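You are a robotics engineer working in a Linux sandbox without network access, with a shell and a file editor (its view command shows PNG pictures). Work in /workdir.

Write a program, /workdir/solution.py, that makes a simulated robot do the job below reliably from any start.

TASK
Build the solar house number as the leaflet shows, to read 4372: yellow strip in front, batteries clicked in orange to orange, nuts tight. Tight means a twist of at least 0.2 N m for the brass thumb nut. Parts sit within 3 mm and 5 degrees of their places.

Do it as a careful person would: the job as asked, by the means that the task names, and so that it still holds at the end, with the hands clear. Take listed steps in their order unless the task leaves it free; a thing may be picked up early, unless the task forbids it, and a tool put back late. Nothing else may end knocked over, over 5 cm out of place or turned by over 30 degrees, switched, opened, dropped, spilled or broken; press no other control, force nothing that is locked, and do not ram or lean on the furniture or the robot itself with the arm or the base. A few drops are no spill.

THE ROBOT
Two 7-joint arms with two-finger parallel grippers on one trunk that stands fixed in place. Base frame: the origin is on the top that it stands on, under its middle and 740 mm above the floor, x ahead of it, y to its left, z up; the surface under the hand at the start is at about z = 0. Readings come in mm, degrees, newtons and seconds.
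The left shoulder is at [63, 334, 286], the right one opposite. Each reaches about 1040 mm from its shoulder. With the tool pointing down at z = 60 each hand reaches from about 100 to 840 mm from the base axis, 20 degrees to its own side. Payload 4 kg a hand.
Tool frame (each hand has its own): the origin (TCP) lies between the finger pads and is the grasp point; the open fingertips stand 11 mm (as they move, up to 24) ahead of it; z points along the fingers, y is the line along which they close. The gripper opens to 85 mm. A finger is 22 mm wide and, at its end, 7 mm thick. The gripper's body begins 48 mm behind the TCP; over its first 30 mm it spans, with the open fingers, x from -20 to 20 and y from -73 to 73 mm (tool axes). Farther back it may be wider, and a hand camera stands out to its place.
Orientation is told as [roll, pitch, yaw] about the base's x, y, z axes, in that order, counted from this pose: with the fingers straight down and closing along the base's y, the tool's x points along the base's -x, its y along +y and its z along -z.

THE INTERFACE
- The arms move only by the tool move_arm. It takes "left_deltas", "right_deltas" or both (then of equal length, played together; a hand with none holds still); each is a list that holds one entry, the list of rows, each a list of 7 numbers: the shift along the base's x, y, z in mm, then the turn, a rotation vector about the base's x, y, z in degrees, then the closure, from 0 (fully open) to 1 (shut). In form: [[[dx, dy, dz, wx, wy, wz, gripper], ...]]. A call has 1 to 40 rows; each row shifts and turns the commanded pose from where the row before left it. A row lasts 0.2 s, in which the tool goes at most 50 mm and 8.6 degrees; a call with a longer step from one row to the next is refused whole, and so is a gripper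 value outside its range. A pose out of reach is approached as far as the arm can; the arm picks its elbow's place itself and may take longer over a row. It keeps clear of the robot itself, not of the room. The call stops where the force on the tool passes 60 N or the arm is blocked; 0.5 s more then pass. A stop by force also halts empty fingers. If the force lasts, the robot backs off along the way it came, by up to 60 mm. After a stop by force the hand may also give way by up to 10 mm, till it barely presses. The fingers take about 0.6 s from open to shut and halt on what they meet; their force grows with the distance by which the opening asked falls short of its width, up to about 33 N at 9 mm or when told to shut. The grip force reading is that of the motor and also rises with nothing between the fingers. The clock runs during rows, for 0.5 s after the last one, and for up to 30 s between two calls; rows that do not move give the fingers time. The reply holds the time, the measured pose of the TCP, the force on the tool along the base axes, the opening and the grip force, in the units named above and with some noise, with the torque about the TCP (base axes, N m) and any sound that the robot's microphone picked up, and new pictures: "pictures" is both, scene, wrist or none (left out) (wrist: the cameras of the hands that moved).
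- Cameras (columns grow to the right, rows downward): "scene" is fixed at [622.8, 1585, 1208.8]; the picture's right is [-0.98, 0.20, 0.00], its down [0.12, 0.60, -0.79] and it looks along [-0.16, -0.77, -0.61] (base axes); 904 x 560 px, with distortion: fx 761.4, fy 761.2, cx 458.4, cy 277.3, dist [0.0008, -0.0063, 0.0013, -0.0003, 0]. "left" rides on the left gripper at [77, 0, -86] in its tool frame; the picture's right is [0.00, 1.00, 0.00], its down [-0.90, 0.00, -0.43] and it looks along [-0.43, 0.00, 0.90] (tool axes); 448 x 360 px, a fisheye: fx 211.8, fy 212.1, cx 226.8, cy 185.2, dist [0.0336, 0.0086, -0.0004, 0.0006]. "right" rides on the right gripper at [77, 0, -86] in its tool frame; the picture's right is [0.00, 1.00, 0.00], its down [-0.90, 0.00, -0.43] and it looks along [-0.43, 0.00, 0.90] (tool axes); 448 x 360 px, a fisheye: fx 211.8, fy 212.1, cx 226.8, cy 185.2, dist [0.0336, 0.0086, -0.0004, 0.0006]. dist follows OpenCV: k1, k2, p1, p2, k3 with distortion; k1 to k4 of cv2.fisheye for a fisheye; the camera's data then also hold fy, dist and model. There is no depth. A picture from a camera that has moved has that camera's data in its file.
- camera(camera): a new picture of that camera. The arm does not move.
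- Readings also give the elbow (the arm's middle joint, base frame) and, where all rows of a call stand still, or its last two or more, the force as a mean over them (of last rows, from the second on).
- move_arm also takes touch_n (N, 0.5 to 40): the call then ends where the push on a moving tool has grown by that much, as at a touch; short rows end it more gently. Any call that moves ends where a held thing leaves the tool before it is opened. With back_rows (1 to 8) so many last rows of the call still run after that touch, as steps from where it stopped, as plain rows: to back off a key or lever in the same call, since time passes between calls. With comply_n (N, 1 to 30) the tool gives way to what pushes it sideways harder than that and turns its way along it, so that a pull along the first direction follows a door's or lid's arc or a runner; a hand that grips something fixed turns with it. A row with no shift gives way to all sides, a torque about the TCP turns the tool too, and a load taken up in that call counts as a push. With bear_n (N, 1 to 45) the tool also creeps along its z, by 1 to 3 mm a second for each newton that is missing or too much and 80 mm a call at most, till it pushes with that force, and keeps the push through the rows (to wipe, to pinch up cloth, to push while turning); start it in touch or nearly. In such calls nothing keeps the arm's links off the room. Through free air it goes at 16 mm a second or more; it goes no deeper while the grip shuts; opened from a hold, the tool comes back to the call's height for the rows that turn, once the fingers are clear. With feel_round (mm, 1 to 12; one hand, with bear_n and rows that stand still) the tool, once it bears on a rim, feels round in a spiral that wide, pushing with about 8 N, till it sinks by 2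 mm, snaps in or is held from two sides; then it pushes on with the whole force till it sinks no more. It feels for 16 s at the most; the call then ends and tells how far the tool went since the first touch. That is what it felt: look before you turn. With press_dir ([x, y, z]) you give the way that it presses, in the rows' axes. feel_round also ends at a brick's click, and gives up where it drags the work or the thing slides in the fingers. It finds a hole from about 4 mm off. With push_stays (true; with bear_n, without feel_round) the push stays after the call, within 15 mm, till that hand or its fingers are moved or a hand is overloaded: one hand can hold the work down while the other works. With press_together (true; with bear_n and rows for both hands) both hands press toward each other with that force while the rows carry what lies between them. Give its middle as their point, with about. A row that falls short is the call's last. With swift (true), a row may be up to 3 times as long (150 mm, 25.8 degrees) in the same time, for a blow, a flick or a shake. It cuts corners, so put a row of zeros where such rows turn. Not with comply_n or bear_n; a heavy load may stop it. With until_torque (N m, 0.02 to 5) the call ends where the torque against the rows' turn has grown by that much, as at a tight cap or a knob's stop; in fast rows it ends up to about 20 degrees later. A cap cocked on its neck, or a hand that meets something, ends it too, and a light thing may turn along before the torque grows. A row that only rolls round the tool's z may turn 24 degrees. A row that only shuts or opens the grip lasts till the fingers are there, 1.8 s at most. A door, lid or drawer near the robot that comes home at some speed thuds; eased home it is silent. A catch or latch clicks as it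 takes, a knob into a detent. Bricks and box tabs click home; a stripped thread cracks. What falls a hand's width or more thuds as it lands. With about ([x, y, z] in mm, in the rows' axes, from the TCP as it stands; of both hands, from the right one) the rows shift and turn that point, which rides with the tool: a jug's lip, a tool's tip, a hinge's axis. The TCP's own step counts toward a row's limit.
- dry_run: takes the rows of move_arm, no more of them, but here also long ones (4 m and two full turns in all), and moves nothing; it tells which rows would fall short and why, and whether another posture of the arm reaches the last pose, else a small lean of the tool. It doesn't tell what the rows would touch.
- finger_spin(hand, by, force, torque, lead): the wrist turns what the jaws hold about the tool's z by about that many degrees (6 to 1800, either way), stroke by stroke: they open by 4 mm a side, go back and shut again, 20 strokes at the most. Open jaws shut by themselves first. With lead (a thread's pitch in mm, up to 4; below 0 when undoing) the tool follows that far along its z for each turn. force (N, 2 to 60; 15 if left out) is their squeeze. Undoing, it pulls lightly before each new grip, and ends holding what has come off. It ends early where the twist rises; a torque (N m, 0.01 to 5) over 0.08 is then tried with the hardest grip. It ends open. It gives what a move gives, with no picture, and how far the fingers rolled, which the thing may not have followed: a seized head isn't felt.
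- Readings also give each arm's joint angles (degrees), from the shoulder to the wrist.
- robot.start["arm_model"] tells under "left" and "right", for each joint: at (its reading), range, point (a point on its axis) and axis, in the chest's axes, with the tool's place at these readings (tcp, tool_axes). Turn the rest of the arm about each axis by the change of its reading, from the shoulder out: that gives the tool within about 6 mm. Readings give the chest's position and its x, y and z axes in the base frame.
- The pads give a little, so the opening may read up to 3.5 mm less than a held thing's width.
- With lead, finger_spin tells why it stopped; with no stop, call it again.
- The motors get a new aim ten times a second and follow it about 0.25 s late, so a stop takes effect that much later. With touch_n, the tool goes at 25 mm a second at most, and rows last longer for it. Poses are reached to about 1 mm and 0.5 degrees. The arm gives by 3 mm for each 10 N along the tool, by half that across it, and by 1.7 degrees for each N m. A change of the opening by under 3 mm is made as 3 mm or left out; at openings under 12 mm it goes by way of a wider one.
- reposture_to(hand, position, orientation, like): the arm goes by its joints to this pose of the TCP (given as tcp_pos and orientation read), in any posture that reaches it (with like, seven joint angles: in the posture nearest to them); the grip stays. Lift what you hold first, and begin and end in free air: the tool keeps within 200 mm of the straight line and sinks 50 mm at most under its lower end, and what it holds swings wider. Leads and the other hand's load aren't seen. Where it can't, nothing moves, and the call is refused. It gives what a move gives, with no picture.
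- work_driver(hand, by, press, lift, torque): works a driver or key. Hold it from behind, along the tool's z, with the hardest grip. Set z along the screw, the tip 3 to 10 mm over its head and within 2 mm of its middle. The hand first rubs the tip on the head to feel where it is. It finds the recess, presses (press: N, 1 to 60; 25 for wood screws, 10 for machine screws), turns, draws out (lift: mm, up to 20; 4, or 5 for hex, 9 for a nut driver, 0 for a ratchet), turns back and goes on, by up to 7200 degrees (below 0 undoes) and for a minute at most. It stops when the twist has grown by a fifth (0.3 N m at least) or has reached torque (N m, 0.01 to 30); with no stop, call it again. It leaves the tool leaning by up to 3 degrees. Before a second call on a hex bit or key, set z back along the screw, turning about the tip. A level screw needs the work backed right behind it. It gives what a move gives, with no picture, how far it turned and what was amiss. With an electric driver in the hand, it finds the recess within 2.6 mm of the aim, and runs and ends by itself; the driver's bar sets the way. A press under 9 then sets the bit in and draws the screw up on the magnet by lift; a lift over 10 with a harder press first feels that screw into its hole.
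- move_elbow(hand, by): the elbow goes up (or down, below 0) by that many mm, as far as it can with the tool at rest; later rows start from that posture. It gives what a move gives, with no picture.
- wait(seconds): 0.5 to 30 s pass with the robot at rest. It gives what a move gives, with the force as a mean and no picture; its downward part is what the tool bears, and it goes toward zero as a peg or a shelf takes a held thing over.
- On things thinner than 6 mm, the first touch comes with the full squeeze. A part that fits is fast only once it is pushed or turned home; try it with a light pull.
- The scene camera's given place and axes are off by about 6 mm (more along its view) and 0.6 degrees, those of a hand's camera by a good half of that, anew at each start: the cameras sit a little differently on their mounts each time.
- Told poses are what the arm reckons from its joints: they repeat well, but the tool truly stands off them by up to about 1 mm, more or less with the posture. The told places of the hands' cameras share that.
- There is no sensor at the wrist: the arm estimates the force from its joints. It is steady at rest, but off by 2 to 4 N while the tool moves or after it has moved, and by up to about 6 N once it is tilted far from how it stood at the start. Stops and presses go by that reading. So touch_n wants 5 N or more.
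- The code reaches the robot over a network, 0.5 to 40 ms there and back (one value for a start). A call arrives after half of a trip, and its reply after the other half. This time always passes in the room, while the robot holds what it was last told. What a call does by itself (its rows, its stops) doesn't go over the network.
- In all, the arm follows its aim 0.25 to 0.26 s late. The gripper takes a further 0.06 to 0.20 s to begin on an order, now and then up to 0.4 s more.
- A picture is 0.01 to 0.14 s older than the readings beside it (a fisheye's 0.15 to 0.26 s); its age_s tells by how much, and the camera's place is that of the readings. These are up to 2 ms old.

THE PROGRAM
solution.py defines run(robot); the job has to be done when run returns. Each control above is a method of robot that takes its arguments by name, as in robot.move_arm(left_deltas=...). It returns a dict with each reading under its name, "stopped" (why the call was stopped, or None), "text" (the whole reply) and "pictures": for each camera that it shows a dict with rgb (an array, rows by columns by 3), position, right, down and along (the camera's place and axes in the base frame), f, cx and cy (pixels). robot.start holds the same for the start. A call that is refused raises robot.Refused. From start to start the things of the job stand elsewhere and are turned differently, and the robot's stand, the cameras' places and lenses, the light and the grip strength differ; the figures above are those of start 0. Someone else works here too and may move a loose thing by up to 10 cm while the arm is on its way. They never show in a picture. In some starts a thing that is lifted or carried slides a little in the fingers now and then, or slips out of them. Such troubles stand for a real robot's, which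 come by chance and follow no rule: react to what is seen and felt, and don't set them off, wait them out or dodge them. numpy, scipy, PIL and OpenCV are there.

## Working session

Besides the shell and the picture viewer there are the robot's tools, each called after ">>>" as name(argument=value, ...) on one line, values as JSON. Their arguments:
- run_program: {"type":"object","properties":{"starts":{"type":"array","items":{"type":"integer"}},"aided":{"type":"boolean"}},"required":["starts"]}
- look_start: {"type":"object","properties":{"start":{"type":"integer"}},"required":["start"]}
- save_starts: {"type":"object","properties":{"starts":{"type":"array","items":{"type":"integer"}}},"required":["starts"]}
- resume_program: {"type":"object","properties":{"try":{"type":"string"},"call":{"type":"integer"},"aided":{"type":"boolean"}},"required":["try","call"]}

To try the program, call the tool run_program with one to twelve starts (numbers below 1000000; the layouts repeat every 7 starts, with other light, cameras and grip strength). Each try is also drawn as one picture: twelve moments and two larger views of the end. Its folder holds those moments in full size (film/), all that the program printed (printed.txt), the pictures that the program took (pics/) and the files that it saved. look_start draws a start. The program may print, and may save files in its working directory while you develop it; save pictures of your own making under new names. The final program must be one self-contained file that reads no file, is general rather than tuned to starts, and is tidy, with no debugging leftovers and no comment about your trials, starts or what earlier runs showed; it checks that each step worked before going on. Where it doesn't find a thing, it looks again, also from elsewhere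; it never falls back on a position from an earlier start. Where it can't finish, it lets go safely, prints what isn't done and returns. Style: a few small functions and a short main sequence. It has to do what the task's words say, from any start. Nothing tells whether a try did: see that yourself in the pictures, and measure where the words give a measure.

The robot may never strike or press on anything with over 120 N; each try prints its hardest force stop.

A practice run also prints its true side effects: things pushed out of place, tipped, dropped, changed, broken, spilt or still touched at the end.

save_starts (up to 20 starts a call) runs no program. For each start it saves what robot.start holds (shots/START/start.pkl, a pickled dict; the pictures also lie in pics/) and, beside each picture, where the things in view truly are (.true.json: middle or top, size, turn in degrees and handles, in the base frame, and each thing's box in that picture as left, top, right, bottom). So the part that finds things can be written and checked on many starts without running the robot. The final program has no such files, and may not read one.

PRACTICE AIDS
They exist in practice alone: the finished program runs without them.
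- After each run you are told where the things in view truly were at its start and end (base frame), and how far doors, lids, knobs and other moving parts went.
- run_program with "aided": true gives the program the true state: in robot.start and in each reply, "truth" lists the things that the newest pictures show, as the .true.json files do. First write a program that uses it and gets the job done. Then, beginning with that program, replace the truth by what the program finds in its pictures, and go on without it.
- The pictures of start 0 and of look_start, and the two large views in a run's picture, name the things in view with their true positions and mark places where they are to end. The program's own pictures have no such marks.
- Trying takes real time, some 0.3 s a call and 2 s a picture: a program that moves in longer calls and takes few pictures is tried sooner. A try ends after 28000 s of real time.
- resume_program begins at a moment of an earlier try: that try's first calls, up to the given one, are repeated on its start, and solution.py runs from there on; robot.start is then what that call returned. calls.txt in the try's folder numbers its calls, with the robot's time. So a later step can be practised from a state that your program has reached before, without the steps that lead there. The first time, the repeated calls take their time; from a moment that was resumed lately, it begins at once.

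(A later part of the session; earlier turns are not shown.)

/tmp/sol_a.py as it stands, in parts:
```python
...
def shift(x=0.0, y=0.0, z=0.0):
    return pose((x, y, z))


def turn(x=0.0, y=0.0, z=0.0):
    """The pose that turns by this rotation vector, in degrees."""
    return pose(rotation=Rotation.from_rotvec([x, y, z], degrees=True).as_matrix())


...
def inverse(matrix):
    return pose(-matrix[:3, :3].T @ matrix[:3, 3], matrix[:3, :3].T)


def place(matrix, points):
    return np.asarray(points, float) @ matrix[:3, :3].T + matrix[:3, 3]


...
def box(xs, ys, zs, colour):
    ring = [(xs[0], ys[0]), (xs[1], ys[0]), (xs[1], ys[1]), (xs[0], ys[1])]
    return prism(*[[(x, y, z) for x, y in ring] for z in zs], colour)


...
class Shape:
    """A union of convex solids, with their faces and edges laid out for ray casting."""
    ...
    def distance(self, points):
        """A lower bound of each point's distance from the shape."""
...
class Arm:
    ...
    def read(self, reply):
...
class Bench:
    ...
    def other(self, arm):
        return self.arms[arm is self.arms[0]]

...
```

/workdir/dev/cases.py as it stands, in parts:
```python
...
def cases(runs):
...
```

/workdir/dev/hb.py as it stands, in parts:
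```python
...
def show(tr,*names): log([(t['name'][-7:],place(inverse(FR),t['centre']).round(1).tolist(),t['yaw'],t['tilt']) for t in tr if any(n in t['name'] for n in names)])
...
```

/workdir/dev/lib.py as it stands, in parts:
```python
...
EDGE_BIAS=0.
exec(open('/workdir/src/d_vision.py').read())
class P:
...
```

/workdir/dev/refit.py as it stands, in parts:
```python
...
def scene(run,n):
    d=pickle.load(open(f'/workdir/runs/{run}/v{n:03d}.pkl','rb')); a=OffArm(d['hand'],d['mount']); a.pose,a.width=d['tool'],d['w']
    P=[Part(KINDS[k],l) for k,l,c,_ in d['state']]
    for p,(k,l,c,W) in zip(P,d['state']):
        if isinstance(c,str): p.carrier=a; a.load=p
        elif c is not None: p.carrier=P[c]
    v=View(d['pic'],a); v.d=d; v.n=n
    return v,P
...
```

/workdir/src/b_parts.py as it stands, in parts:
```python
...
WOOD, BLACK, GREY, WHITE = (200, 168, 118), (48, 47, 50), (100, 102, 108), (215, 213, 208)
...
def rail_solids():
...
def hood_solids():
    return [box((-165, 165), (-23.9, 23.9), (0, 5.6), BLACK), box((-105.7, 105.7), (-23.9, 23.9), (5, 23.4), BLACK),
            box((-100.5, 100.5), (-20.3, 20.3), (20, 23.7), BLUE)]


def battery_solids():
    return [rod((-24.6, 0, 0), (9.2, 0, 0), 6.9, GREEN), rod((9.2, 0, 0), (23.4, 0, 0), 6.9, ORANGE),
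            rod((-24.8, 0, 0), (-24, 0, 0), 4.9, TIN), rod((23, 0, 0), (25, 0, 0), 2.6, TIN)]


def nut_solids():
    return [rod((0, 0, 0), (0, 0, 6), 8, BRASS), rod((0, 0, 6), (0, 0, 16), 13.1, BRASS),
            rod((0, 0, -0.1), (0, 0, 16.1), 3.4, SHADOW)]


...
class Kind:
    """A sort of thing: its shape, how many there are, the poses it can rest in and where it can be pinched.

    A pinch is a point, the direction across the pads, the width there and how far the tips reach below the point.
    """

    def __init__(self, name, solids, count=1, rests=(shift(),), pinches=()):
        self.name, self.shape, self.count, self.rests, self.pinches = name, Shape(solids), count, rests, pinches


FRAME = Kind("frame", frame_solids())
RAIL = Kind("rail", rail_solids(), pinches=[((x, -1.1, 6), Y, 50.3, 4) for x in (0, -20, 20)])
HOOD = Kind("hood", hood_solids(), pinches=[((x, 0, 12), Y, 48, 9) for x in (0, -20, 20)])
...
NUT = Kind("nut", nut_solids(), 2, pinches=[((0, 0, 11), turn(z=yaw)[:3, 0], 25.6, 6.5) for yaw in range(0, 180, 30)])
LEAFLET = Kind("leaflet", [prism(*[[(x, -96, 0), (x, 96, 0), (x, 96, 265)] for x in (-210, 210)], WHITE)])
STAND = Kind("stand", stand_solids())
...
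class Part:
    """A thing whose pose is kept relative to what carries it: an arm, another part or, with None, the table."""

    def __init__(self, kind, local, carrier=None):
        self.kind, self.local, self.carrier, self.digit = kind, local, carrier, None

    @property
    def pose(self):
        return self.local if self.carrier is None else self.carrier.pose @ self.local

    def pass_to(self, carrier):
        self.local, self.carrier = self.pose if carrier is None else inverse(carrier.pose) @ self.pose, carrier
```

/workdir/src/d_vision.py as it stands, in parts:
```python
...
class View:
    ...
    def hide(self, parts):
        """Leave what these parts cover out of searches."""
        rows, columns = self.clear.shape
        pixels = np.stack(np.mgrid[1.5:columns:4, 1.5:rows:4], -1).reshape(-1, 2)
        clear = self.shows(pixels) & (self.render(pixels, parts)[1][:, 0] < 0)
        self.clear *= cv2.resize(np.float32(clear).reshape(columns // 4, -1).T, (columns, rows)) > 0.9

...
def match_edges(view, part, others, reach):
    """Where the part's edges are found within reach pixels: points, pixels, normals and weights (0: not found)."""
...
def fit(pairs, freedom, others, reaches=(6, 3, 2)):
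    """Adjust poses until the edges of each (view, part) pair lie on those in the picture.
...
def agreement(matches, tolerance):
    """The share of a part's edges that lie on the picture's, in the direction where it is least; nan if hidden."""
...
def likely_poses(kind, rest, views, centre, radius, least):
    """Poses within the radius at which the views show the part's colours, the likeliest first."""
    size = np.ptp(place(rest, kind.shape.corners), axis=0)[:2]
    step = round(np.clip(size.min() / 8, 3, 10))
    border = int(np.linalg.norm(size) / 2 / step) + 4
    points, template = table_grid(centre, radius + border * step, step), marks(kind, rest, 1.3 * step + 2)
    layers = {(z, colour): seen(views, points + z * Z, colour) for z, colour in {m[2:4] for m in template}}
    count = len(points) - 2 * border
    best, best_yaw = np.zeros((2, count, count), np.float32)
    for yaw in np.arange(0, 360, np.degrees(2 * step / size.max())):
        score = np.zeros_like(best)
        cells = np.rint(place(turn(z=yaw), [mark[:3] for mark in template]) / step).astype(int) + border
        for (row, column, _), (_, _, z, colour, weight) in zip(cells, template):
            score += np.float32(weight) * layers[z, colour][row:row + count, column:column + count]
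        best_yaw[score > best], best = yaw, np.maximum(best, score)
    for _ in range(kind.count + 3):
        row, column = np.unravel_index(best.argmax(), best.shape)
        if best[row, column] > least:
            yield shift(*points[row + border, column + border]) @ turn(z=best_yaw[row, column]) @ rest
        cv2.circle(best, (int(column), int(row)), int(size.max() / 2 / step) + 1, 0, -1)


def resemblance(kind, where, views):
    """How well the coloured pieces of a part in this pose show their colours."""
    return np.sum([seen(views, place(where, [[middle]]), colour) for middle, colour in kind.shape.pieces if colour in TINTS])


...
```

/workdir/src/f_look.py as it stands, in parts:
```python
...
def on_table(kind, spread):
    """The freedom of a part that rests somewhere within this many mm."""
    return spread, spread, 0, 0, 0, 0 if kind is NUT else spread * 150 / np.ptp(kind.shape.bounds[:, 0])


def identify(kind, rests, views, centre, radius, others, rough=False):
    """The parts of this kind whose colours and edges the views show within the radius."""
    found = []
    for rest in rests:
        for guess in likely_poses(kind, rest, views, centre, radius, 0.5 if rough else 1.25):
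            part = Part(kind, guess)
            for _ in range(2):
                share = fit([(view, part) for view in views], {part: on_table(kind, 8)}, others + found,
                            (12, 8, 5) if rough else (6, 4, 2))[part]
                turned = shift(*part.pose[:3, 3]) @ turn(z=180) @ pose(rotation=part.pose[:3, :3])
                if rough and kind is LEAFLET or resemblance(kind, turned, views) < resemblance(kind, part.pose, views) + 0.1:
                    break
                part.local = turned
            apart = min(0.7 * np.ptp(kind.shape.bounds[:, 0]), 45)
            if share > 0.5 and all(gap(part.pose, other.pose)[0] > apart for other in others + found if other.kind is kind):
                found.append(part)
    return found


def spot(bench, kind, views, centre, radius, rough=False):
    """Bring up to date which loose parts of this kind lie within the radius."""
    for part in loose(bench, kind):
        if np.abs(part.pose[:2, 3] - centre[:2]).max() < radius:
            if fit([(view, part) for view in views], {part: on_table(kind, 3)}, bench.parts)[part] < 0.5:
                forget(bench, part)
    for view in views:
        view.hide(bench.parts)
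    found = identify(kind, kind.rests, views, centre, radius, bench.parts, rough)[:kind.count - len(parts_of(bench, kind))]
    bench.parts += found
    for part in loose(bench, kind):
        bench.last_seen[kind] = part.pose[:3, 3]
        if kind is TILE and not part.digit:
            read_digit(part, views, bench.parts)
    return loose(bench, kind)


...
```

View /workdir/v/m.png

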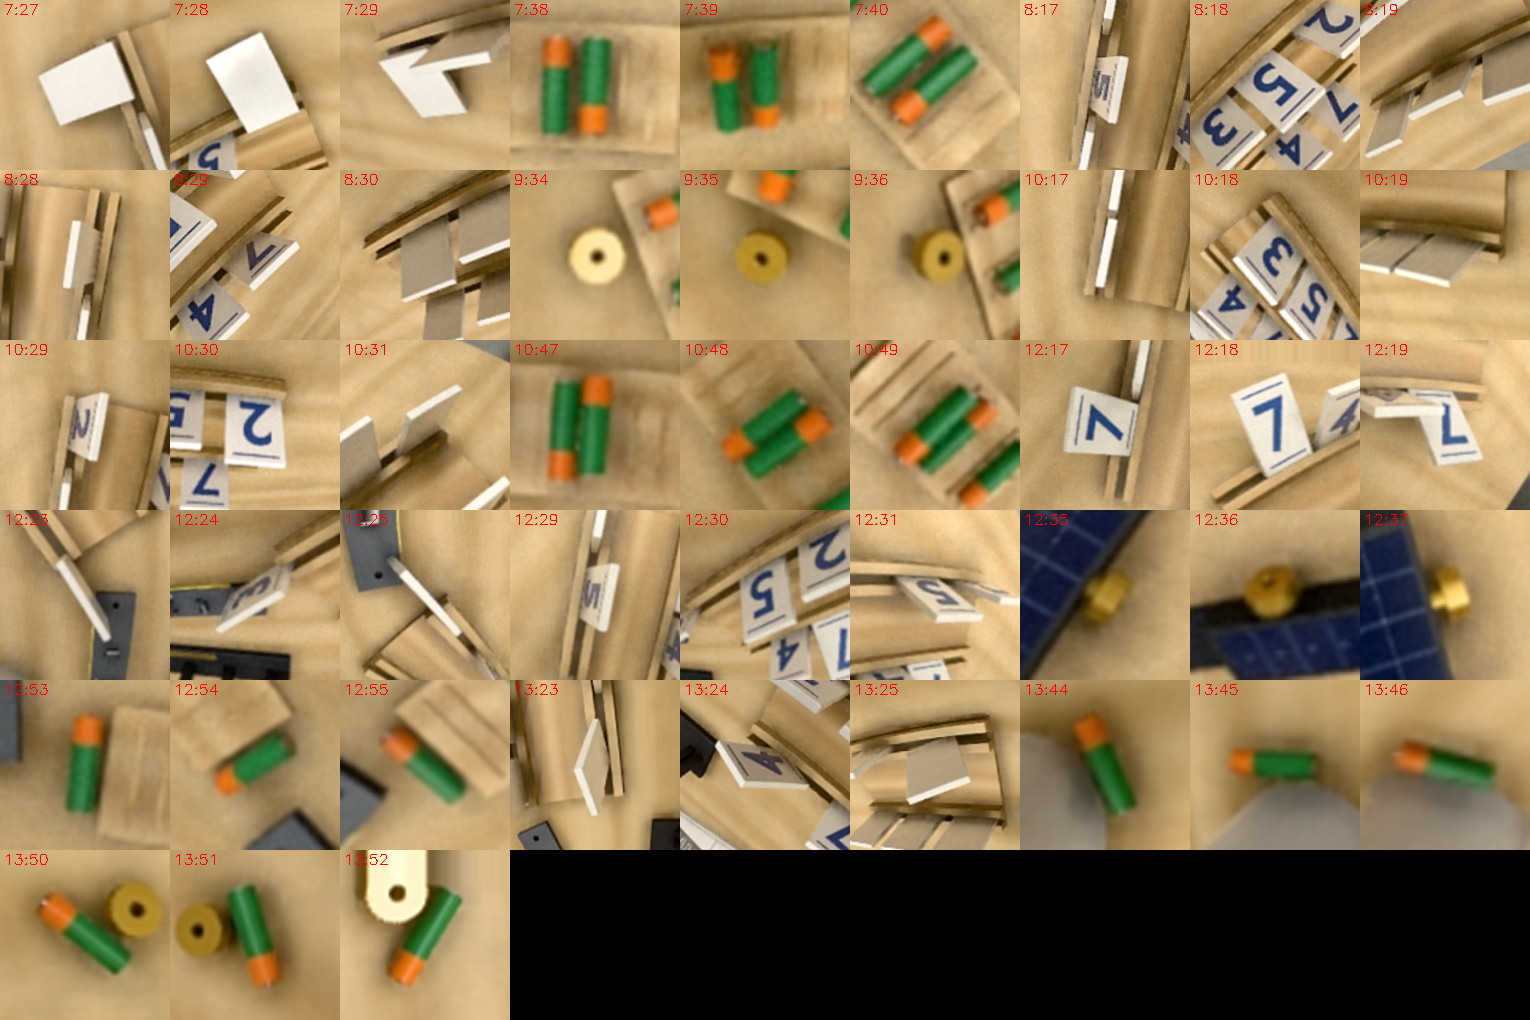

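```bash
cd /workdir; cp -r src /tmp/src_v20; python3 - <<'E'
def sub(f,a,b):
    s=open(f).read(); assert s.count(a)==1,(f,a,s.count(a)); open(f,'w').write(s.replace(a,b))
sub('src/b_parts.py','''    """A sort of thing: its shape, how many there are, the poses it can rest in and where it can be pinched.

    A pinch is a point, the direction across the pads, the width there and how far the tips reach below the point.
    """

    def __init__(self, name, solids, count=1, rests=(shift(),), pinches=()):
        self.name, self.shape, self.count, self.rests, self.pinches = name, Shape(solids), count, rests, pinches
''','''    """A sort of thing: its shape, how many there are, how it rests or lies after a fall, and where it can be pinched.

    A fall is a tilt about x, a tilt about y and the height of the lowest corner.
    A pinch is a point, the direction across the pads, the width there and how far the tips reach below the point.
    """

    def __init__(self, name, solids, count=1, rests=(shift(),), falls=((0, 0, 5),), pinches=()):
        self.name, self.shape, self.count, self.rests, self.pinches = name, Shape(solids), count, rests, pinches
        self.middle, self.falls = self.shape.bounds.mean(0), []
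        for about_x, about_y, height in falls:
            tilted = turn(x=about_x) @ turn(y=about_y) @ shift(*-self.middle)
            self.falls.append(shift(z=height - place(tilted, self.shape.corners)[:, 2].min()) @ tilted)
''')
s=open('src/b_parts.py').read()
a=s.index('RAIL = Kind('); b=s.index('LEAFLET = Kind(')
s=s[:a]+'''RAIL = Kind("rail", rail_solids(), falls=[(0, 0, 5), (0, 6, 0), (0, -6, 0), (180, 0, 0)],
            pinches=[((x, -1.1, 6), Y, 50.3, 4) for x in (0, -20, 20)])
HOOD = Kind("hood", hood_solids(), falls=[(0, 0, 5), (0, 6, 0), (180, 0, 0)],
            pinches=[((x, 0, 12), Y, 48, 9) for x in (0, -20, 20)])
TILE = Kind("tile", [box((-29.8, 29.8), (-3.95, 3.95), (0, 89.4), WHITE)], 5, [shift(z=8)],
            falls=list(itertools.product(range(0, 91, 15), (0, 30, 60, 90), (4, 18))),
            pinches=[((0, 0, 76), Y, 9, 17), ((0, 0, 76), X, 59.6, 3), ((0, 0, 45), X, 59.6, 3)])
BATTERY = Kind("battery", battery_solids(), 3, [shift(z=13), shift(z=7)],
               pinches=[((0, 0, 0), Y, 13.7, 3.7), *[((0, y, 0), X, 49.5, 3.7) for y in (0, -6, 6)]])
NUT = Kind("nut", nut_solids(), 2, falls=[(0, 0, 8), (50, 0, 0), (90, 0, 0), (180, 0, 0)],
           pinches=[((0, 0, 11), turn(z=yaw)[:3, 0], 25.6, 3.7) for yaw in range(0, 180, 30)])
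'''+s[b:]
s=s.replace('''    def pass_to(self, carrier):
        self.local, self.carrier = self.pose if carrier is None else inverse(carrier.pose) @ self.pose, carrier
''','''    @property
    def middle(self):
        return place(self.pose, self.kind.middle)

    def overlaps(self, other):
        core = self.kind.middle + 0.07 * (np.indices((11, 11, 11)).reshape(3, -1).T - 5) * np.ptp(self.kind.shape.bounds, axis=0)
        return other.kind.shape.distance(place(inverse(other.pose) @ self.pose, core)).min() <= 0
''')
open('src/b_parts.py','w').write(s)
sub('src/d_vision.py','''    """Poses within the radius at which the views show the part's colours, the likeliest first."""''','''    """Scores and poses within the radius at which the views show the part's colours, the likeliest first."""''')
sub('src/d_vision.py','yield shift(*points[row + border','yield best[row, column], shift(*points[row + border')
s=open('src/f_look.py').read()
a=s.index('def identify('); b=s.index('def spot(')
s=s[:a]+'''def measure(kind, guess, views, freedom, others, reaches):
    """How well a part near this guess agrees with the views, and that part, turned the way its colours show."""
    part = Part(kind, guess)
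    for _ in range(2):
        share = fit([(view, part) for view in views], {part: freedom}, others, reaches)[part]
        turned = part.pose @ turn(z=180)
        if kind is LEAFLET or resemblance(kind, turned, views) < resemblance(kind, part.pose, views) + 0.1:
            break
        part.local = turned
    return np.nan_to_num(share), part


def identify(kind, rests, views, centre, radius, others, rough=False, fallen=False):
    """The parts of this kind whose colours and edges the views show within the radius, the plainest first."""
    options = [measure(kind, guess, views, on_table(kind, 8), others, (12, 8, 5) if rough else (6, 4, 2))
               for rest in rests for _, guess in likely_poses(kind, rest, views, centre, radius, 0.5 if rough else 1.25)]
    guesses = [found for rest in kind.falls * fallen for found in likely_poses(kind, rest, views, centre, radius, 0.5)]
    for _, guess in sorted(guesses, key=lambda found: -found[0])[:16]:
        share, part = measure(kind, guess, views, (8, 8, 6, 8, 8, 12), others, (8, 6, 4, 3, 2))
        options.append((share - 0.06, part))
    found = []
    for share, part in sorted(options, key=lambda option: -option[0]):
        if share > 0.5 and not any(part.overlaps(other) for other in others + found if other.kind is kind):
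            found.append(part)
    return found


'''+s[b:]
open('src/f_look.py','w').write(s)
E
cat > dev/t_fall.py <<'E'
import sys; sys.path.insert(0,'/workdir/dev'); from cases import *
def load(run,ns):
    V=[scene(run,n) for n in ns]; P=V[0][1]; V=[v for v,_ in V]
    for v in V: v.hide(P)
    return V,P
ALL=list(cases(RUNS))
def extra(run,kind,where,ns,name):
    T=[t for n in ns for t in pickle.load(open(f'/workdir/runs/{run}/v{n:03d}.pkl','rb'))['truth'] if name in t['name']]
    ALL.append((run,kind,np.array(where),ns,min(T,key=lambda t:np.linalg.norm(np.array(t['centre'][:2])-where))))
extra('020_start4',TILE,[189,363],[28,29,30],'two tile'); extra('020_start1',NUT,[220,-3],[64,65],'nut')
if __name__=='__main__':
  for run,kind,where,ns,t in ALL:
    odd=(t['tilt']>5 and kind is not BATTERY) or np.linalg.norm(t['centre'][:2]-where)>8
    if kind.name not in sys.argv[2:] or (sys.argv[1]=='odd')!=odd: continue
    V,P=load(run,ns[:3]); t0=time.time(); F=identify(kind,kind.rests,V,where,200,P,fallen=True)
    print(run[4:],ns[0],kind.name,t['centre'],t['yaw'],t['tilt'],'%.0fs'%(time.time()-t0),' | '.join('%s tilt %.0f a%.2f'%((p.middle-t['centre']).round(1),np.degrees(np.arccos(np.clip(p.pose[2,2],-1,1))),agreement([(v,p,match_edges(v,p,P,2)) for v in V],1.3)) for p in F),flush=True)
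E
export OMP_NUM_THREADS=1 OPENBLAS_NUM_THREADS=1; python3 dev/t_fall.py odd tile > /tmp/a.txt 2>&1 & python3 dev/t_fall.py odd nut battery hood; wait; cat /tmp/a.txt
```

```text
start7 38 battery [148.0, 3.0, 13.0] -54.0 169 2s [ 0.6 -1.2  0. ] tilt 0 a0.89
start9 34 nut [78.0, -210.0, 8.0] -93.0 0 3s [-0.5 -0.3 -0.5] tilt 3 a0.85 | [-56.5 -26.5  -4.5] tilt 165 a0.59 | [-85.6  56.1   0.1] tilt 170 a0.46
start10 47 battery [147.0, 32.0, 13.0] 34.0 13 2s [0.3 0.8 0. ] tilt 0 a0.85
start12 35 nut [293.0, -175.0, 13.0] 98.0 90 3s [-0.   0.1 -0.7] tilt 81 a0.76
start12 53 battery [153.0, 101.0, 7.0] -13.0 22 3s [ -31.8 -113.7    6. ] tilt 0 a0.90 | [ 0.8 -0.5 -0.7] tilt 5 a0.67
start13 44 battery [81.0, 274.0, 7.0] 12.0 90 2s [ 0.4  0.2 -0.2] tilt 1 a0.93
start13 50 battery [142.0, -114.0, 7.0] 52.0 134 2s [1.1 1.1 0. ] tilt 0 a0.89
start1 64 nut [221.0, -2.0, 8.0] 108.0 180 2s [-0.3 -1.6  0. ] tilt 0 a0.93
start7 27 tile [585.0, 561.0, 17.0] -120.0 108 6s [ -40.3 -160.6   35.7] tilt 0 a0.94 | [ 115.6 -108.7   35.7] tilt 0 a0.90 | [  75.1 -178.1   35.7] tilt 0 a0.87 | [-0.4 -0.2 -0.2] tilt 73 a0.87
start8 17 tile [443.0, 642.0, 53.0] -150.0 14 6s [-66.2 -28.4  -0.3] tilt 0 a0.94 | [ 4.1 -9.7 -0.3] tilt 0 a0.93
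start8 28 tile [530.0, 586.0, 53.0] -150.0 14 6s [-15.5 106.4  -0.3] tilt 0 a0.91 | [-85.9  51.8  -1.2] tilt 9 a0.94 | [-1.8  0.7 -1.1] tilt 11 a0.94 | [-153.1   27.4   -0.3] tilt 0 a0.87
start10 17 tile [201.0, 614.0, 53.0] -107.0 0 6s [ 0.9 -0.1 -0.3] tilt 0 a0.94 | [113.9  -0.9  -0.3] tilt 0 a0.92
start10 29 tile [250.0, 757.0, 53.0] -105.0 14 6s [ 9.7 -3.6 -0.3] tilt 0 a0.94 | [  65.1 -144.5   -0.3] tilt 0 a0.93 | [ 85.4 -68.   -0.3] tilt 0 a0.93 | [ -48.  -143.6   -0.3] tilt 0 a0.93
start12 17 tile [213.0, 691.0, 54.0] -61.0 39 6s [ 0.6  0.6 -1.4] tilt 39 a0.93
start12 23 tile [178.0, 466.0, 40.0] 11.0 88 10s [ 0.2  0.2 -0.9] tilt 92 a0.95 | [ 45.9 153.8  12.7] tilt 0 a0.81 | [ 36.  225.7  12.8] tilt 40 a0.77
start12 29 tile [117.0, 602.0, 53.0] -61.0 14 6s [106.6  18.4  -0.3] tilt 0 a0.91 | [  61.2 -136.2  -13.1] tilt 93 a0.93 | [96.8 90.  -0. ] tilt 40 a0.87 | [ 9.1  5.  -0.3] tilt 0 a0.78
start13 23 tile [246.0, 556.0, 61.0] -81.0 33 6s [-98.4 -12.6  -8.3] tilt 0 a0.94 | [ 0.5  0.4 -0.1] tilt 33 a0.97 | [  9.7 112.   -8.3] tilt 0 a0.90 | [ -73.2 -178.2  -60.2] tilt 94 a0.81
start4 28 tile [166.0, 377.0, 62.0] -70.0 27 6s [-14.8   6.7 -11.9] tilt 2 a0.76
```

```bash
cd /workdir; ls; wc -l src/*.py dev/*.py; cat dev/build.sh
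```

```text
dev
pics
runs
shots
solution.py
src
start0
v
   140 src/a_geometry.py
   107 src/b_parts.py
   125 src/c_arm.py
   292 src/d_vision.py
   210 src/e_robot.py
   199 src/f_look.py
   308 src/g_job.py
    45 dev/base.py
    21 dev/cases.py
     5 dev/crop.py
    17 dev/e1.py
    43 dev/e2.py
    30 dev/e3.py
    27 dev/e4.py
    25 dev/e5.py
    30 dev/e6.py
    26 dev/fake.py
    29 dev/fit1.py
   100 dev/fit2.py
    58 dev/hb.py
    74 dev/hooks.py
    21 dev/kin0.py
    28 dev/lib.py
     1 dev/model4.py
    10 dev/mont.py
    12 dev/moved.py
    38 dev/off.py
    17 dev/ortho.py
    25 dev/p1.py
    24 dev/p2.py
    22 dev/p3.py
    33 dev/p4.py
    24 dev/p5.py
    14 dev/p6.py
     8 dev/p7.py
    13 dev/proj.py
    20 dev/refit.py
    10 dev/s1.py
    11 dev/show.py
     4 dev/t1.py
    25 dev/t2.py
    13 dev/t_arm.py
    27 dev/t_cal.py
    16 dev/t_fall.py
    24 dev/t_find.py
    25 dev/t_plan.py
    45 dev/t_rand.py
     5 dev/t_s1.py
    31 dev/t_track.py
    43 dev/t_why.py
   116 dev/vis0.py
    38 dev/x1.py
    32 dev/x2.py
  2686 total
#!/bin/bash
# build.sh [extra files...]: sources + extras -> solution.py
cd /workdir; cat src/*.py "$@" > solution.py; python3 -c "import ast;ast.parse(open('solution.py').read())"; wc -l solution.py
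```

```bash
cd /workdir; cat src/a_geometry.py src/b_parts.py
```

```text
import contextlib
import functools
import itertools

import cv2
import numpy as np
from scipy.sparse.csgraph import dijkstra
from scipy.spatial.transform import Rotation

HANDS = ("left", "right")
X, Y, Z = np.eye(3)


# ---------------------------------------------------------------- poses and solids

def pose(position=(0, 0, 0), rotation=np.eye(3)):
    matrix = np.eye(4)
    matrix[:3, :3], matrix[:3, 3] = rotation, position
    return matrix


def shift(x=0.0, y=0.0, z=0.0):
    return pose((x, y, z))


def turn(x=0.0, y=0.0, z=0.0):
    """The pose that turns by this rotation vector, in degrees."""
    return pose(rotation=Rotation.from_rotvec([x, y, z], degrees=True).as_matrix())


def nudge(step):
    """The pose for six numbers: a shift in mm and a rotation vector in degrees."""
    return shift(*step[:3]) @ turn(*step[3:])


def inverse(matrix):
    return pose(-matrix[:3, :3].T @ matrix[:3, 3], matrix[:3, :3].T)


def place(matrix, points):
    return np.asarray(points, float) @ matrix[:3, :3].T + matrix[:3, 3]


def step_between(start, end):
    """Shift and rotation vector, in the outer frame, that lead from one pose to another."""
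    spin = Rotation.from_matrix(end[:3, :3] @ start[:3, :3].T).as_rotvec(degrees=True)
    return np.r_[end[:3, 3] - start[:3, 3], spin]


def advance(start, step):
    """The pose reached from the start by a shift and a turn about the outer frame's axes."""
    return pose(start[:3, 3] + step[:3], turn(*step[3:])[:3, :3] @ start[:3, :3])


def gap(start, end):
    """Distance and angle between two poses."""
    step = step_between(start, end)
    return np.linalg.norm(step[:3]), np.linalg.norm(step[3:])


def unit(vectors):
    return vectors / (np.linalg.norm(vectors, axis=-1, keepdims=True) + 1e-12)


def heading(matrix):
    return np.degrees(np.arctan2(matrix[1, 0], matrix[0, 0]))


def prism(bottom, top, colour):
    """A convex solid between two rings of corners; colour None stands for one whose edges are not used."""
    return np.array(bottom, float), np.array(top, float), colour


def box(xs, ys, zs, colour):
    ring = [(xs[0], ys[0]), (xs[1], ys[0]), (xs[1], ys[1]), (xs[0], ys[1])]
    return prism(*[[(x, y, z) for x, y in ring] for z in zs], colour)


def rod(start, end, radius, colour, end_radius=None, sides=20):
    axis = unit(np.subtract(end, start, dtype=float))
    across = unit(np.cross(axis, Y if abs(axis[1]) < 0.9 else X))
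    angles = np.arange(sides)[:, None] * 2 * np.pi / sides
    ring = (np.cos(angles) * across + np.sin(angles) * np.cross(axis, across)) * (1 + 3.3 / sides ** 2)
    return prism(start + radius * ring, end + (end_radius or radius) * ring, colour)


class Shape:
    """A union of convex solids, with their faces and edges laid out for ray casting."""

    def __init__(self, solids):
        corners, normals, offsets, edges, owners = [], [], [], [], []
        for index, (bottom, top, _) in enumerate(solids):
            count, corner, face = len(bottom), len(corners), len(normals)
            middle = (bottom.mean(0) + top.mean(0)) / 2
            for a, b, c in [(bottom[i], bottom[i - 1], top[i]) for i in range(count)] + [bottom[:3], top[:3]]:
                normal = unit(np.cross(b - a, c - a))
                normals.append(normal * np.sign(normal @ (a - middle)))
                offsets.append(normals[-1] @ a)
                owners.append(index)
            for i in range(count):
                a, b, side = corner + i, corner + (i - 1) % count, face + i
                edges += [(a, b, side, face + count), (a + count, b + count, side, face + count + 1),
                          (a, a + count, side, face + (i + 1) % count)]
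            corners += [*bottom, *top]
        self.corners, self.normals, self.offsets = np.array(corners), np.array(normals), np.array(offsets)
        self.edges, self.owners = np.array(edges), np.array(owners)
        self.first_faces = np.searchsorted(owners, np.arange(len(solids)))
        self.colours = np.array([solids[owner][2] or (np.nan,) * 3 for owner in owners], float)
        self.pieces = [((bottom.mean(0) + top.mean(0)) / 2, colour) for bottom, top, colour in solids]
        self.bounds = np.array([self.corners.min(0), self.corners.max(0)])

    def cast(self, origins, rays):
        """Depth (inf for a miss) and face of each ray's first hit."""
        origins, rays = np.broadcast_arrays(origins, rays + 1e-9)
        depth, face = np.full(len(rays), np.inf), np.zeros(len(rays), int)
        slabs = (self.bounds[:, None] - origins) / rays
        near = slabs.min(0).max(1) < slabs.max(0).min(1)
        if near.any():
            slope = rays[near] @ self.normals.T + 1e-12
            reach = (self.offsets - origins[near] @ self.normals.T) / slope
            inward = np.where(slope < 0, reach, -np.inf)
            enter = np.maximum.reduceat(inward, self.first_faces, axis=1)
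            leave = np.minimum.reduceat(np.where(slope > 0, reach, np.inf), self.first_faces, axis=1)
            enter[(enter > leave) | (enter < 0)] = np.inf
            depth[near] = enter.min(1)
            face[near] = np.where(self.owners == enter.argmin(1)[:, None], inward, -np.inf).argmax(1)
        return depth, face

    def front_edges(self, origin):
        """The edges of the coloured faces that are turned to the origin."""
        facing = (self.normals @ origin > self.offsets) & ~np.isnan(self.colours[:, 0])
        return self.edges[facing[self.edges[:, 2:]].any(1)]

    def distance(self, points):
        """A lower bound of each point's distance from the shape."""
        distance = np.linalg.norm(points - np.clip(points, *self.bounds), axis=-1)
        near = distance < 100
        beyond_faces = np.maximum.reduceat(points[near] @ self.normals.T - self.offsets, self.first_faces, axis=1)
        distance[near] = np.maximum(beyond_faces.min(1), distance[near])
        return distance


# ---------------------------------------------------------------- the kit
# Each part has x to the right, -y to the front and z up, as the leaflet shows it.

WOOD, BLACK, GREY, WHITE = (200, 168, 118), (48, 47, 50), (100, 102, 108), (215, 213, 208)
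STEEL, YELLOW, BRASS, SHADOW = (170, 168, 165), (215, 190, 100), (170, 135, 40), (45, 37, 22)
ORANGE, GREEN, BLUE, TIN = (205, 105, 35), (45, 125, 65), (32, 38, 72), (105, 88, 65)
SLOTS, BAYS, STUDS = (-102, -34, 34, 102), (-66, 0, 66), (-150, 150)
DIGITS = {  # the stroke of each digit on its tile, as (x, z)
    "2": [(-13, 58), (-8, 67), (1, 68), (9, 62), (9, 52), (-11, 24), (18, 24)],
    "3": [(-11, 64), (-3, 69), (6, 66), (9, 57), (3, 47), (-3, 46), (7, 41), (10, 31), (4, 22), (-5, 21), (-12, 25)],
    "4": [(8, 18), (8, 70), (-14, 39), (17, 39)],
    "5": [(12, 67), (-7, 67), (-7, 47), (3, 49), (10, 42), (10, 30), (3, 22), (-6, 21), (-13, 25)],
    "7": [(-16, 66), (12, 66), (-8, 20)]}


def frame_solids():
    solids = [box((-164, 164), (-39.4, 39.4), (0, 13), BLACK), box((-50.3, 50.3), (-34.1, -21.8), (13, 14.3), YELLOW)]
    solids += [box((max(x - 9.5, -139), min(x + 9.5, 139)), (-10, 10), (13, 78), BLACK) for x in range(-136, 137, 68)]
    for x in STUDS:
        solids += [rod((x, 0, 13), (x, 0, 106), 7.8, BLACK), rod((x, 0, 106), (x, 0, 127.5), 3, STEEL),
                   rod((x, 0, 127.5), (x, 0, 129), 3, STEEL, end_radius=2)]
    return solids


def rail_solids():
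    solids = [box((-165, 165), (-24, 24), (0, 11), GREY), box((-129, 129), (-26.3, -23.9), (2, 9), YELLOW)]
    for x in BAYS:
        solids += [box((x + 25.8, x + 28.7), (-7.8, 7.8), (10, 22), ORANGE),
                   box((x - 28.7, x - 25.8), (-7.8, 7.8), (10, 22), STEEL),
                   box((x + 16.1, x + 24.1), (-17.4, -15.4), (10, 11.2), WHITE),
                   box((x + 19.1, x + 21.1), (-20.4, -12.4), (10, 11.2), WHITE)]
    return solids + [rod((x, 0, 1), (x, 0, 11.1), 3.9, SHADOW) for x in STUDS]


def hood_solids():
    return [box((-165, 165), (-23.9, 23.9), (0, 5.6), BLACK), box((-105.7, 105.7), (-23.9, 23.9), (5, 23.4), BLACK),
            box((-100.5, 100.5), (-20.3, 20.3), (20, 23.7), BLUE)]


def battery_solids():
    return [rod((-24.6, 0, 0), (9.2, 0, 0), 6.9, GREEN), rod((9.2, 0, 0), (23.4, 0, 0), 6.9, ORANGE),
            rod((-24.8, 0, 0), (-24, 0, 0), 4.9, TIN), rod((23, 0, 0), (25, 0, 0), 2.6, TIN)]


def nut_solids():
    return [rod((0, 0, 0), (0, 0, 6), 8, BRASS), rod((0, 0, 6), (0, 0, 16), 13.1, BRASS),
            rod((0, 0, -0.1), (0, 0, 16.1), 3.4, SHADOW)]


def stand_solids():
    """The mast and the columns of the arms."""
    return [rod((0, 0, 0), (0, 0, 48), 52, None), box((-100, 80), (-30, 30), (48, 112), None),
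            rod((10, 0, 100), (-210, 0, 900), 24, None, sides=12),
            *[rod((60, y, z), (60, y, 240), radius, None) for y in (330, -330) for z, radius in ((0, 50), (50, 64))]]


class Kind:
    """A sort of thing: its shape, how many there are, how it rests or lies after a fall, and where it can be pinched.

    A fall is a tilt about x, a tilt about y and the height of the lowest corner.
    A pinch is a point, the direction across the pads, the width there and how far the tips reach below the point.
    """

    def __init__(self, name, solids, count=1, rests=(shift(),), falls=((0, 0, 5),), pinches=()):
        self.name, self.shape, self.count, self.rests, self.pinches = name, Shape(solids), count, rests, pinches
        self.middle, self.falls = self.shape.bounds.mean(0), []
        for about_x, about_y, height in falls:
            tilted = turn(x=about_x) @ turn(y=about_y) @ shift(*-self.middle)
            self.falls.append(shift(z=height - place(tilted, self.shape.corners)[:, 2].min()) @ tilted)


FRAME = Kind("frame", frame_solids())
RAIL = Kind("rail", rail_solids(), falls=[(0, 0, 5), (0, 6, 0), (0, -6, 0), (180, 0, 0)],
            pinches=[((x, -1.1, 6), Y, 50.3, 4) for x in (0, -20, 20)])
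HOOD = Kind("hood", hood_solids(), falls=[(0, 0, 5), (0, 6, 0), (180, 0, 0)],
            pinches=[((x, 0, 12), Y, 48, 9) for x in (0, -20, 20)])
TILE = Kind("tile", [box((-29.8, 29.8), (-3.95, 3.95), (0, 89.4), WHITE)], 5, [shift(z=8)],
            falls=list(itertools.product(range(0, 91, 15), (0, 30, 60, 90), (4, 18))),
            pinches=[((0, 0, 76), Y, 9, 17), ((0, 0, 76), X, 59.6, 3), ((0, 0, 45), X, 59.6, 3)])
BATTERY = Kind("battery", battery_solids(), 3, [shift(z=13), shift(z=7)],
               pinches=[((0, 0, 0), Y, 13.7, 3.7), *[((0, y, 0), X, 49.5, 3.7) for y in (0, -6, 6)]])
NUT = Kind("nut", nut_solids(), 2, falls=[(0, 0, 8), (50, 0, 0), (90, 0, 0), (180, 0, 0)],
           pinches=[((0, 0, 11), turn(z=yaw)[:3, 0], 25.6, 3.7) for yaw in range(0, 180, 30)])
LEAFLET = Kind("leaflet", [prism(*[[(x, -96, 0), (x, 96, 0), (x, 96, 265)] for x in (-210, 210)], WHITE)])
STAND = Kind("stand", stand_solids())
WALL = Kind("wall", [box((-2000, 2000), (0, 500), (0, 2000), None)])


class Part:
    """A thing whose pose is kept relative to what carries it: an arm, another part or, with None, the table."""

    def __init__(self, kind, local, carrier=None):
        self.kind, self.local, self.carrier, self.digit = kind, local, carrier, None

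    @property
    def pose(self):
        return self.local if self.carrier is None else self.carrier.pose @ self.local

    @property
    def middle(self):
        return place(self.pose, self.kind.middle)

    def overlaps(self, other):
        core = self.kind.middle + 0.07 * (np.indices((11, 11, 11)).reshape(3, -1).T - 5) * np.ptp(self.kind.shape.bounds, axis=0)
        return other.kind.shape.distance(place(inverse(other.pose) @ self.pose, core)).min() <= 0
```

```bash
cd /workdir; cat src/c_arm.py
```

```text
# ---------------------------------------------------------------- arms

TOOL_DOWN = np.diag([-1.0, 1.0, -1.0, 1.0])
UPPER_ARM, FOREARM, WRIST_TO_TCP = 420.8, 314.4, 309.5
PAD = 10  # half the width of a finger pad
LIMIT_MARGIN = np.array([6, 6, 6, 2.5, 6, 5, 8])
ELBOW, HAND, FINGERS = 6, 12, 20  # where these begin in the list of an arm's balls


def fingertip(width):
    """How far the fingertips stand ahead of the TCP at this opening."""
    return np.sqrt(57.15 ** 2 - (width / 2 - 4.9) ** 2) - 32.6


def hand_balls(width):
    """Balls (x, y, z, radius) in the tool frame that fill the gripper, its camera and the wrist."""
    tip = fingertip(width)
    balls = [(0, 0, -100, 44), (0, 0, -145, 44), (0, 0, -195, 45), (0, 0, -250, 56),
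             (76, 0, -98, 24), (50, 0, -115, 20), (58, 28, -158, 24), (58, -28, -158, 24)]
    for side in (-1, 1):
        balls += [(x, side * (width / 2 + 4), tip - up, 4.5) for x in (-7, 7) for up in (4.5, 16, 28)]
        balls += [(0, side * (width / 2 + 13), tip - 50, 19), (0, side * (width / 4 + 32), -64, 20)]
    return np.array(balls, float)


def zyz_angles(rotations, flip):
    sign = -1 if flip else 1
    r = rotations
    return np.stack([np.arctan2(sign * r[:, 1, 2], sign * r[:, 0, 2]), sign * np.arccos(np.clip(r[:, 2, 2], -1, 1)),
                     np.arctan2(sign * r[:, 2, 1], -sign * r[:, 2, 0])], 1)


def waypoints(targets):
    """Poses at short steps along straight moves through the targets."""
    for start, end in zip(targets, targets[1:]):
        step = step_between(start, end)
        count = int(max(np.linalg.norm(step[:3]) / 15, np.linalg.norm(step[3:]) / 6)) + 1
        yield from [advance(start, step * (index + 1) / count) for index in range(count)]


class Chain:
    """The kinematics of one arm; postures are rows of seven joint angles."""

    def __init__(self, model, chest):
        self.limits = np.transpose(model["range"]) + [LIMIT_MARGIN, -LIMIT_MARGIN]
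        self.limits[0, 3] = 18
        self.lay_out(np.add(model["point"], chest), unit(np.array(model["axis"])),
                     pose(np.add(model["tcp"], chest), np.transpose(model["tool_axes"])))
        self.lay_out(*[part[0] for part in self.frames(-np.array([model["at"]]))])
        self.signs = np.round(self.axes.sum(1))
        self.shoulder = np.array([*self.points[0, :2], self.points[1, 2]])

    def lay_out(self, points, axes, tool):
        self.points, self.axes, self.tool, self.twists = points, axes, tool, np.zeros((7, 1, 4, 4))
        self.twists[:, 0, :3] = np.stack([np.cross(axes, column) for column in (X, Y, Z, -points)], 2)

    def frames(self, postures):
        """Joint points, joint axes and tool pose of each posture."""
        angles = np.radians(postures).T[..., None, None]
        turns = np.eye(4) + np.sin(angles) * self.twists + (1 - np.cos(angles)) * (self.twists @ self.twists)
        links = np.stack(list(itertools.accumulate(turns, np.matmul)), 1)
        points, axes = [(links[..., :3, :3] @ vectors[..., None])[..., 0] for vectors in (self.points, self.axes)]
        return points + links[..., :3, 3], axes, links[:, -1] @ self.tool

    def allows(self, postures):
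        return ((postures > self.limits[0]) & (postures < self.limits[1])).all(-1)

    def spans(self, target):
        return 245 < np.linalg.norm(place(target, (0, 0, -WRIST_TO_TCP)) - self.shoulder) < UPPER_ARM + FOREARM - 8

    def converge(self, postures, target):
        """The postures near the given ones that reach the target, and which of them do."""
        for _ in range(3):
            points, axes, tools = self.frames(postures)
            spin = np.cross(tools[:, :3, :3], target[:3, :3], axis=-2).sum(2) / 2
            error = np.c_[target[:3, 3] - tools[:, :3, 3], 300 * spin]
            columns = np.concatenate([np.cross(axes, tools[:, None, :3, 3] - points), 300 * axes], 2)
            weights = np.linalg.solve(columns.transpose(0, 2, 1) @ columns + 4 * np.eye(6), error[..., None])
            postures = postures + np.degrees(columns @ weights)[..., 0]
        return postures, (np.linalg.norm(error, axis=1) < 1) & self.allows(postures)

    def postures(self, target):
        """Postures that reach the target with the elbow at various places, and how far it is swung aside in each."""
        reach = place(target, (0, 0, -WRIST_TO_TCP)) - self.shoulder
        length, line = np.linalg.norm(reach), unit(reach)
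        along = (UPPER_ARM ** 2 - FOREARM ** 2 + length ** 2) / (2 * length)
        up = unit(Z - line * line[2])
        swivel = np.radians([0, -8, 8, -18, 18, -30, 30, -45, 45, -60, 60])[:, None]
        outward = np.cos(swivel) * up + np.sin(swivel) * np.cross(line, up)
        elbow = line * along + np.sqrt(UPPER_ARM ** 2 - along ** 2) * outward
        upper, lower, hinge = unit(elbow), unit(reach - elbow), unit(np.cross(elbow, reach))
        upper_frame = np.stack([np.cross(hinge, upper), hinge, upper], 2)
        wrist_frame = np.stack([np.cross(hinge, lower), hinge, lower], 1) @ target[:3, :3] @ self.tool[:3, :3].T
        bend = np.arccos((upper * lower).sum(1))
        seeds = np.degrees(np.concatenate([np.c_[zyz_angles(upper_frame, a), bend, zyz_angles(wrist_frame, b)]
                                           for a in (0, 1) for b in (0, 1)])) * self.signs
        postures, reached = self.converge(seeds, target)
        reached &= (np.abs(postures[:, 2]) < 110) & (np.abs(postures[:, 4]) < 120)
        return postures[reached], np.degrees(np.abs(np.tile(swivel[:, 0], 4)))[reached]

    def awkwardness(self, postures):
        """A cost for twisted links and for joints near their limits."""
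        cramp = np.clip(20 - np.minimum(postures - self.limits[0], self.limits[1] - postures), 0, None)
        return 0.3 * np.abs(postures[..., [2, 4]]).sum(-1) + cramp @ [1, 1, 1, 0.5, 1, 1, 2]

    def follow(self, postures, targets):
        """The postures passed from each given one on straight tool moves through the targets, and which get through."""
        passed, through = [postures], np.ones(len(postures), bool)
        for target in waypoints(targets):
            postures, reached = self.converge(postures, target)
            through &= reached & (np.abs(postures - passed[-1]).max(1) < 25)
            passed.append(postures)
        return np.stack(passed, 1), through

    def balls(self, postures, tool_balls):
        """Centres and radii of the balls that fill the arm from the shoulder to what it holds."""
        points, axes, tools = self.frames(postures)
        shoulder, elbow, wrist = np.broadcast_to(self.shoulder, points[:, 0].shape), points[:, 3], points[:, 5]
        links = [shoulder + share * (elbow - shoulder) for share in (0, .17, .33, .5, .67, .83, 1)]
        links += [elbow + share * (wrist - elbow) for share in (.2, .4, .6, .8, 1)]
        hand = tool_balls[:, :3] @ tools[:, :3, :3].transpose(0, 2, 1) + tools[:, None, :3, 3]
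        radii = [62, 64, 66, 60, 58, 60, 66, 58, 50, 42, 48, 54]
        return np.concatenate([np.stack(links, 1), hand], 1), np.r_[radii, tool_balls[:, 3]]
```

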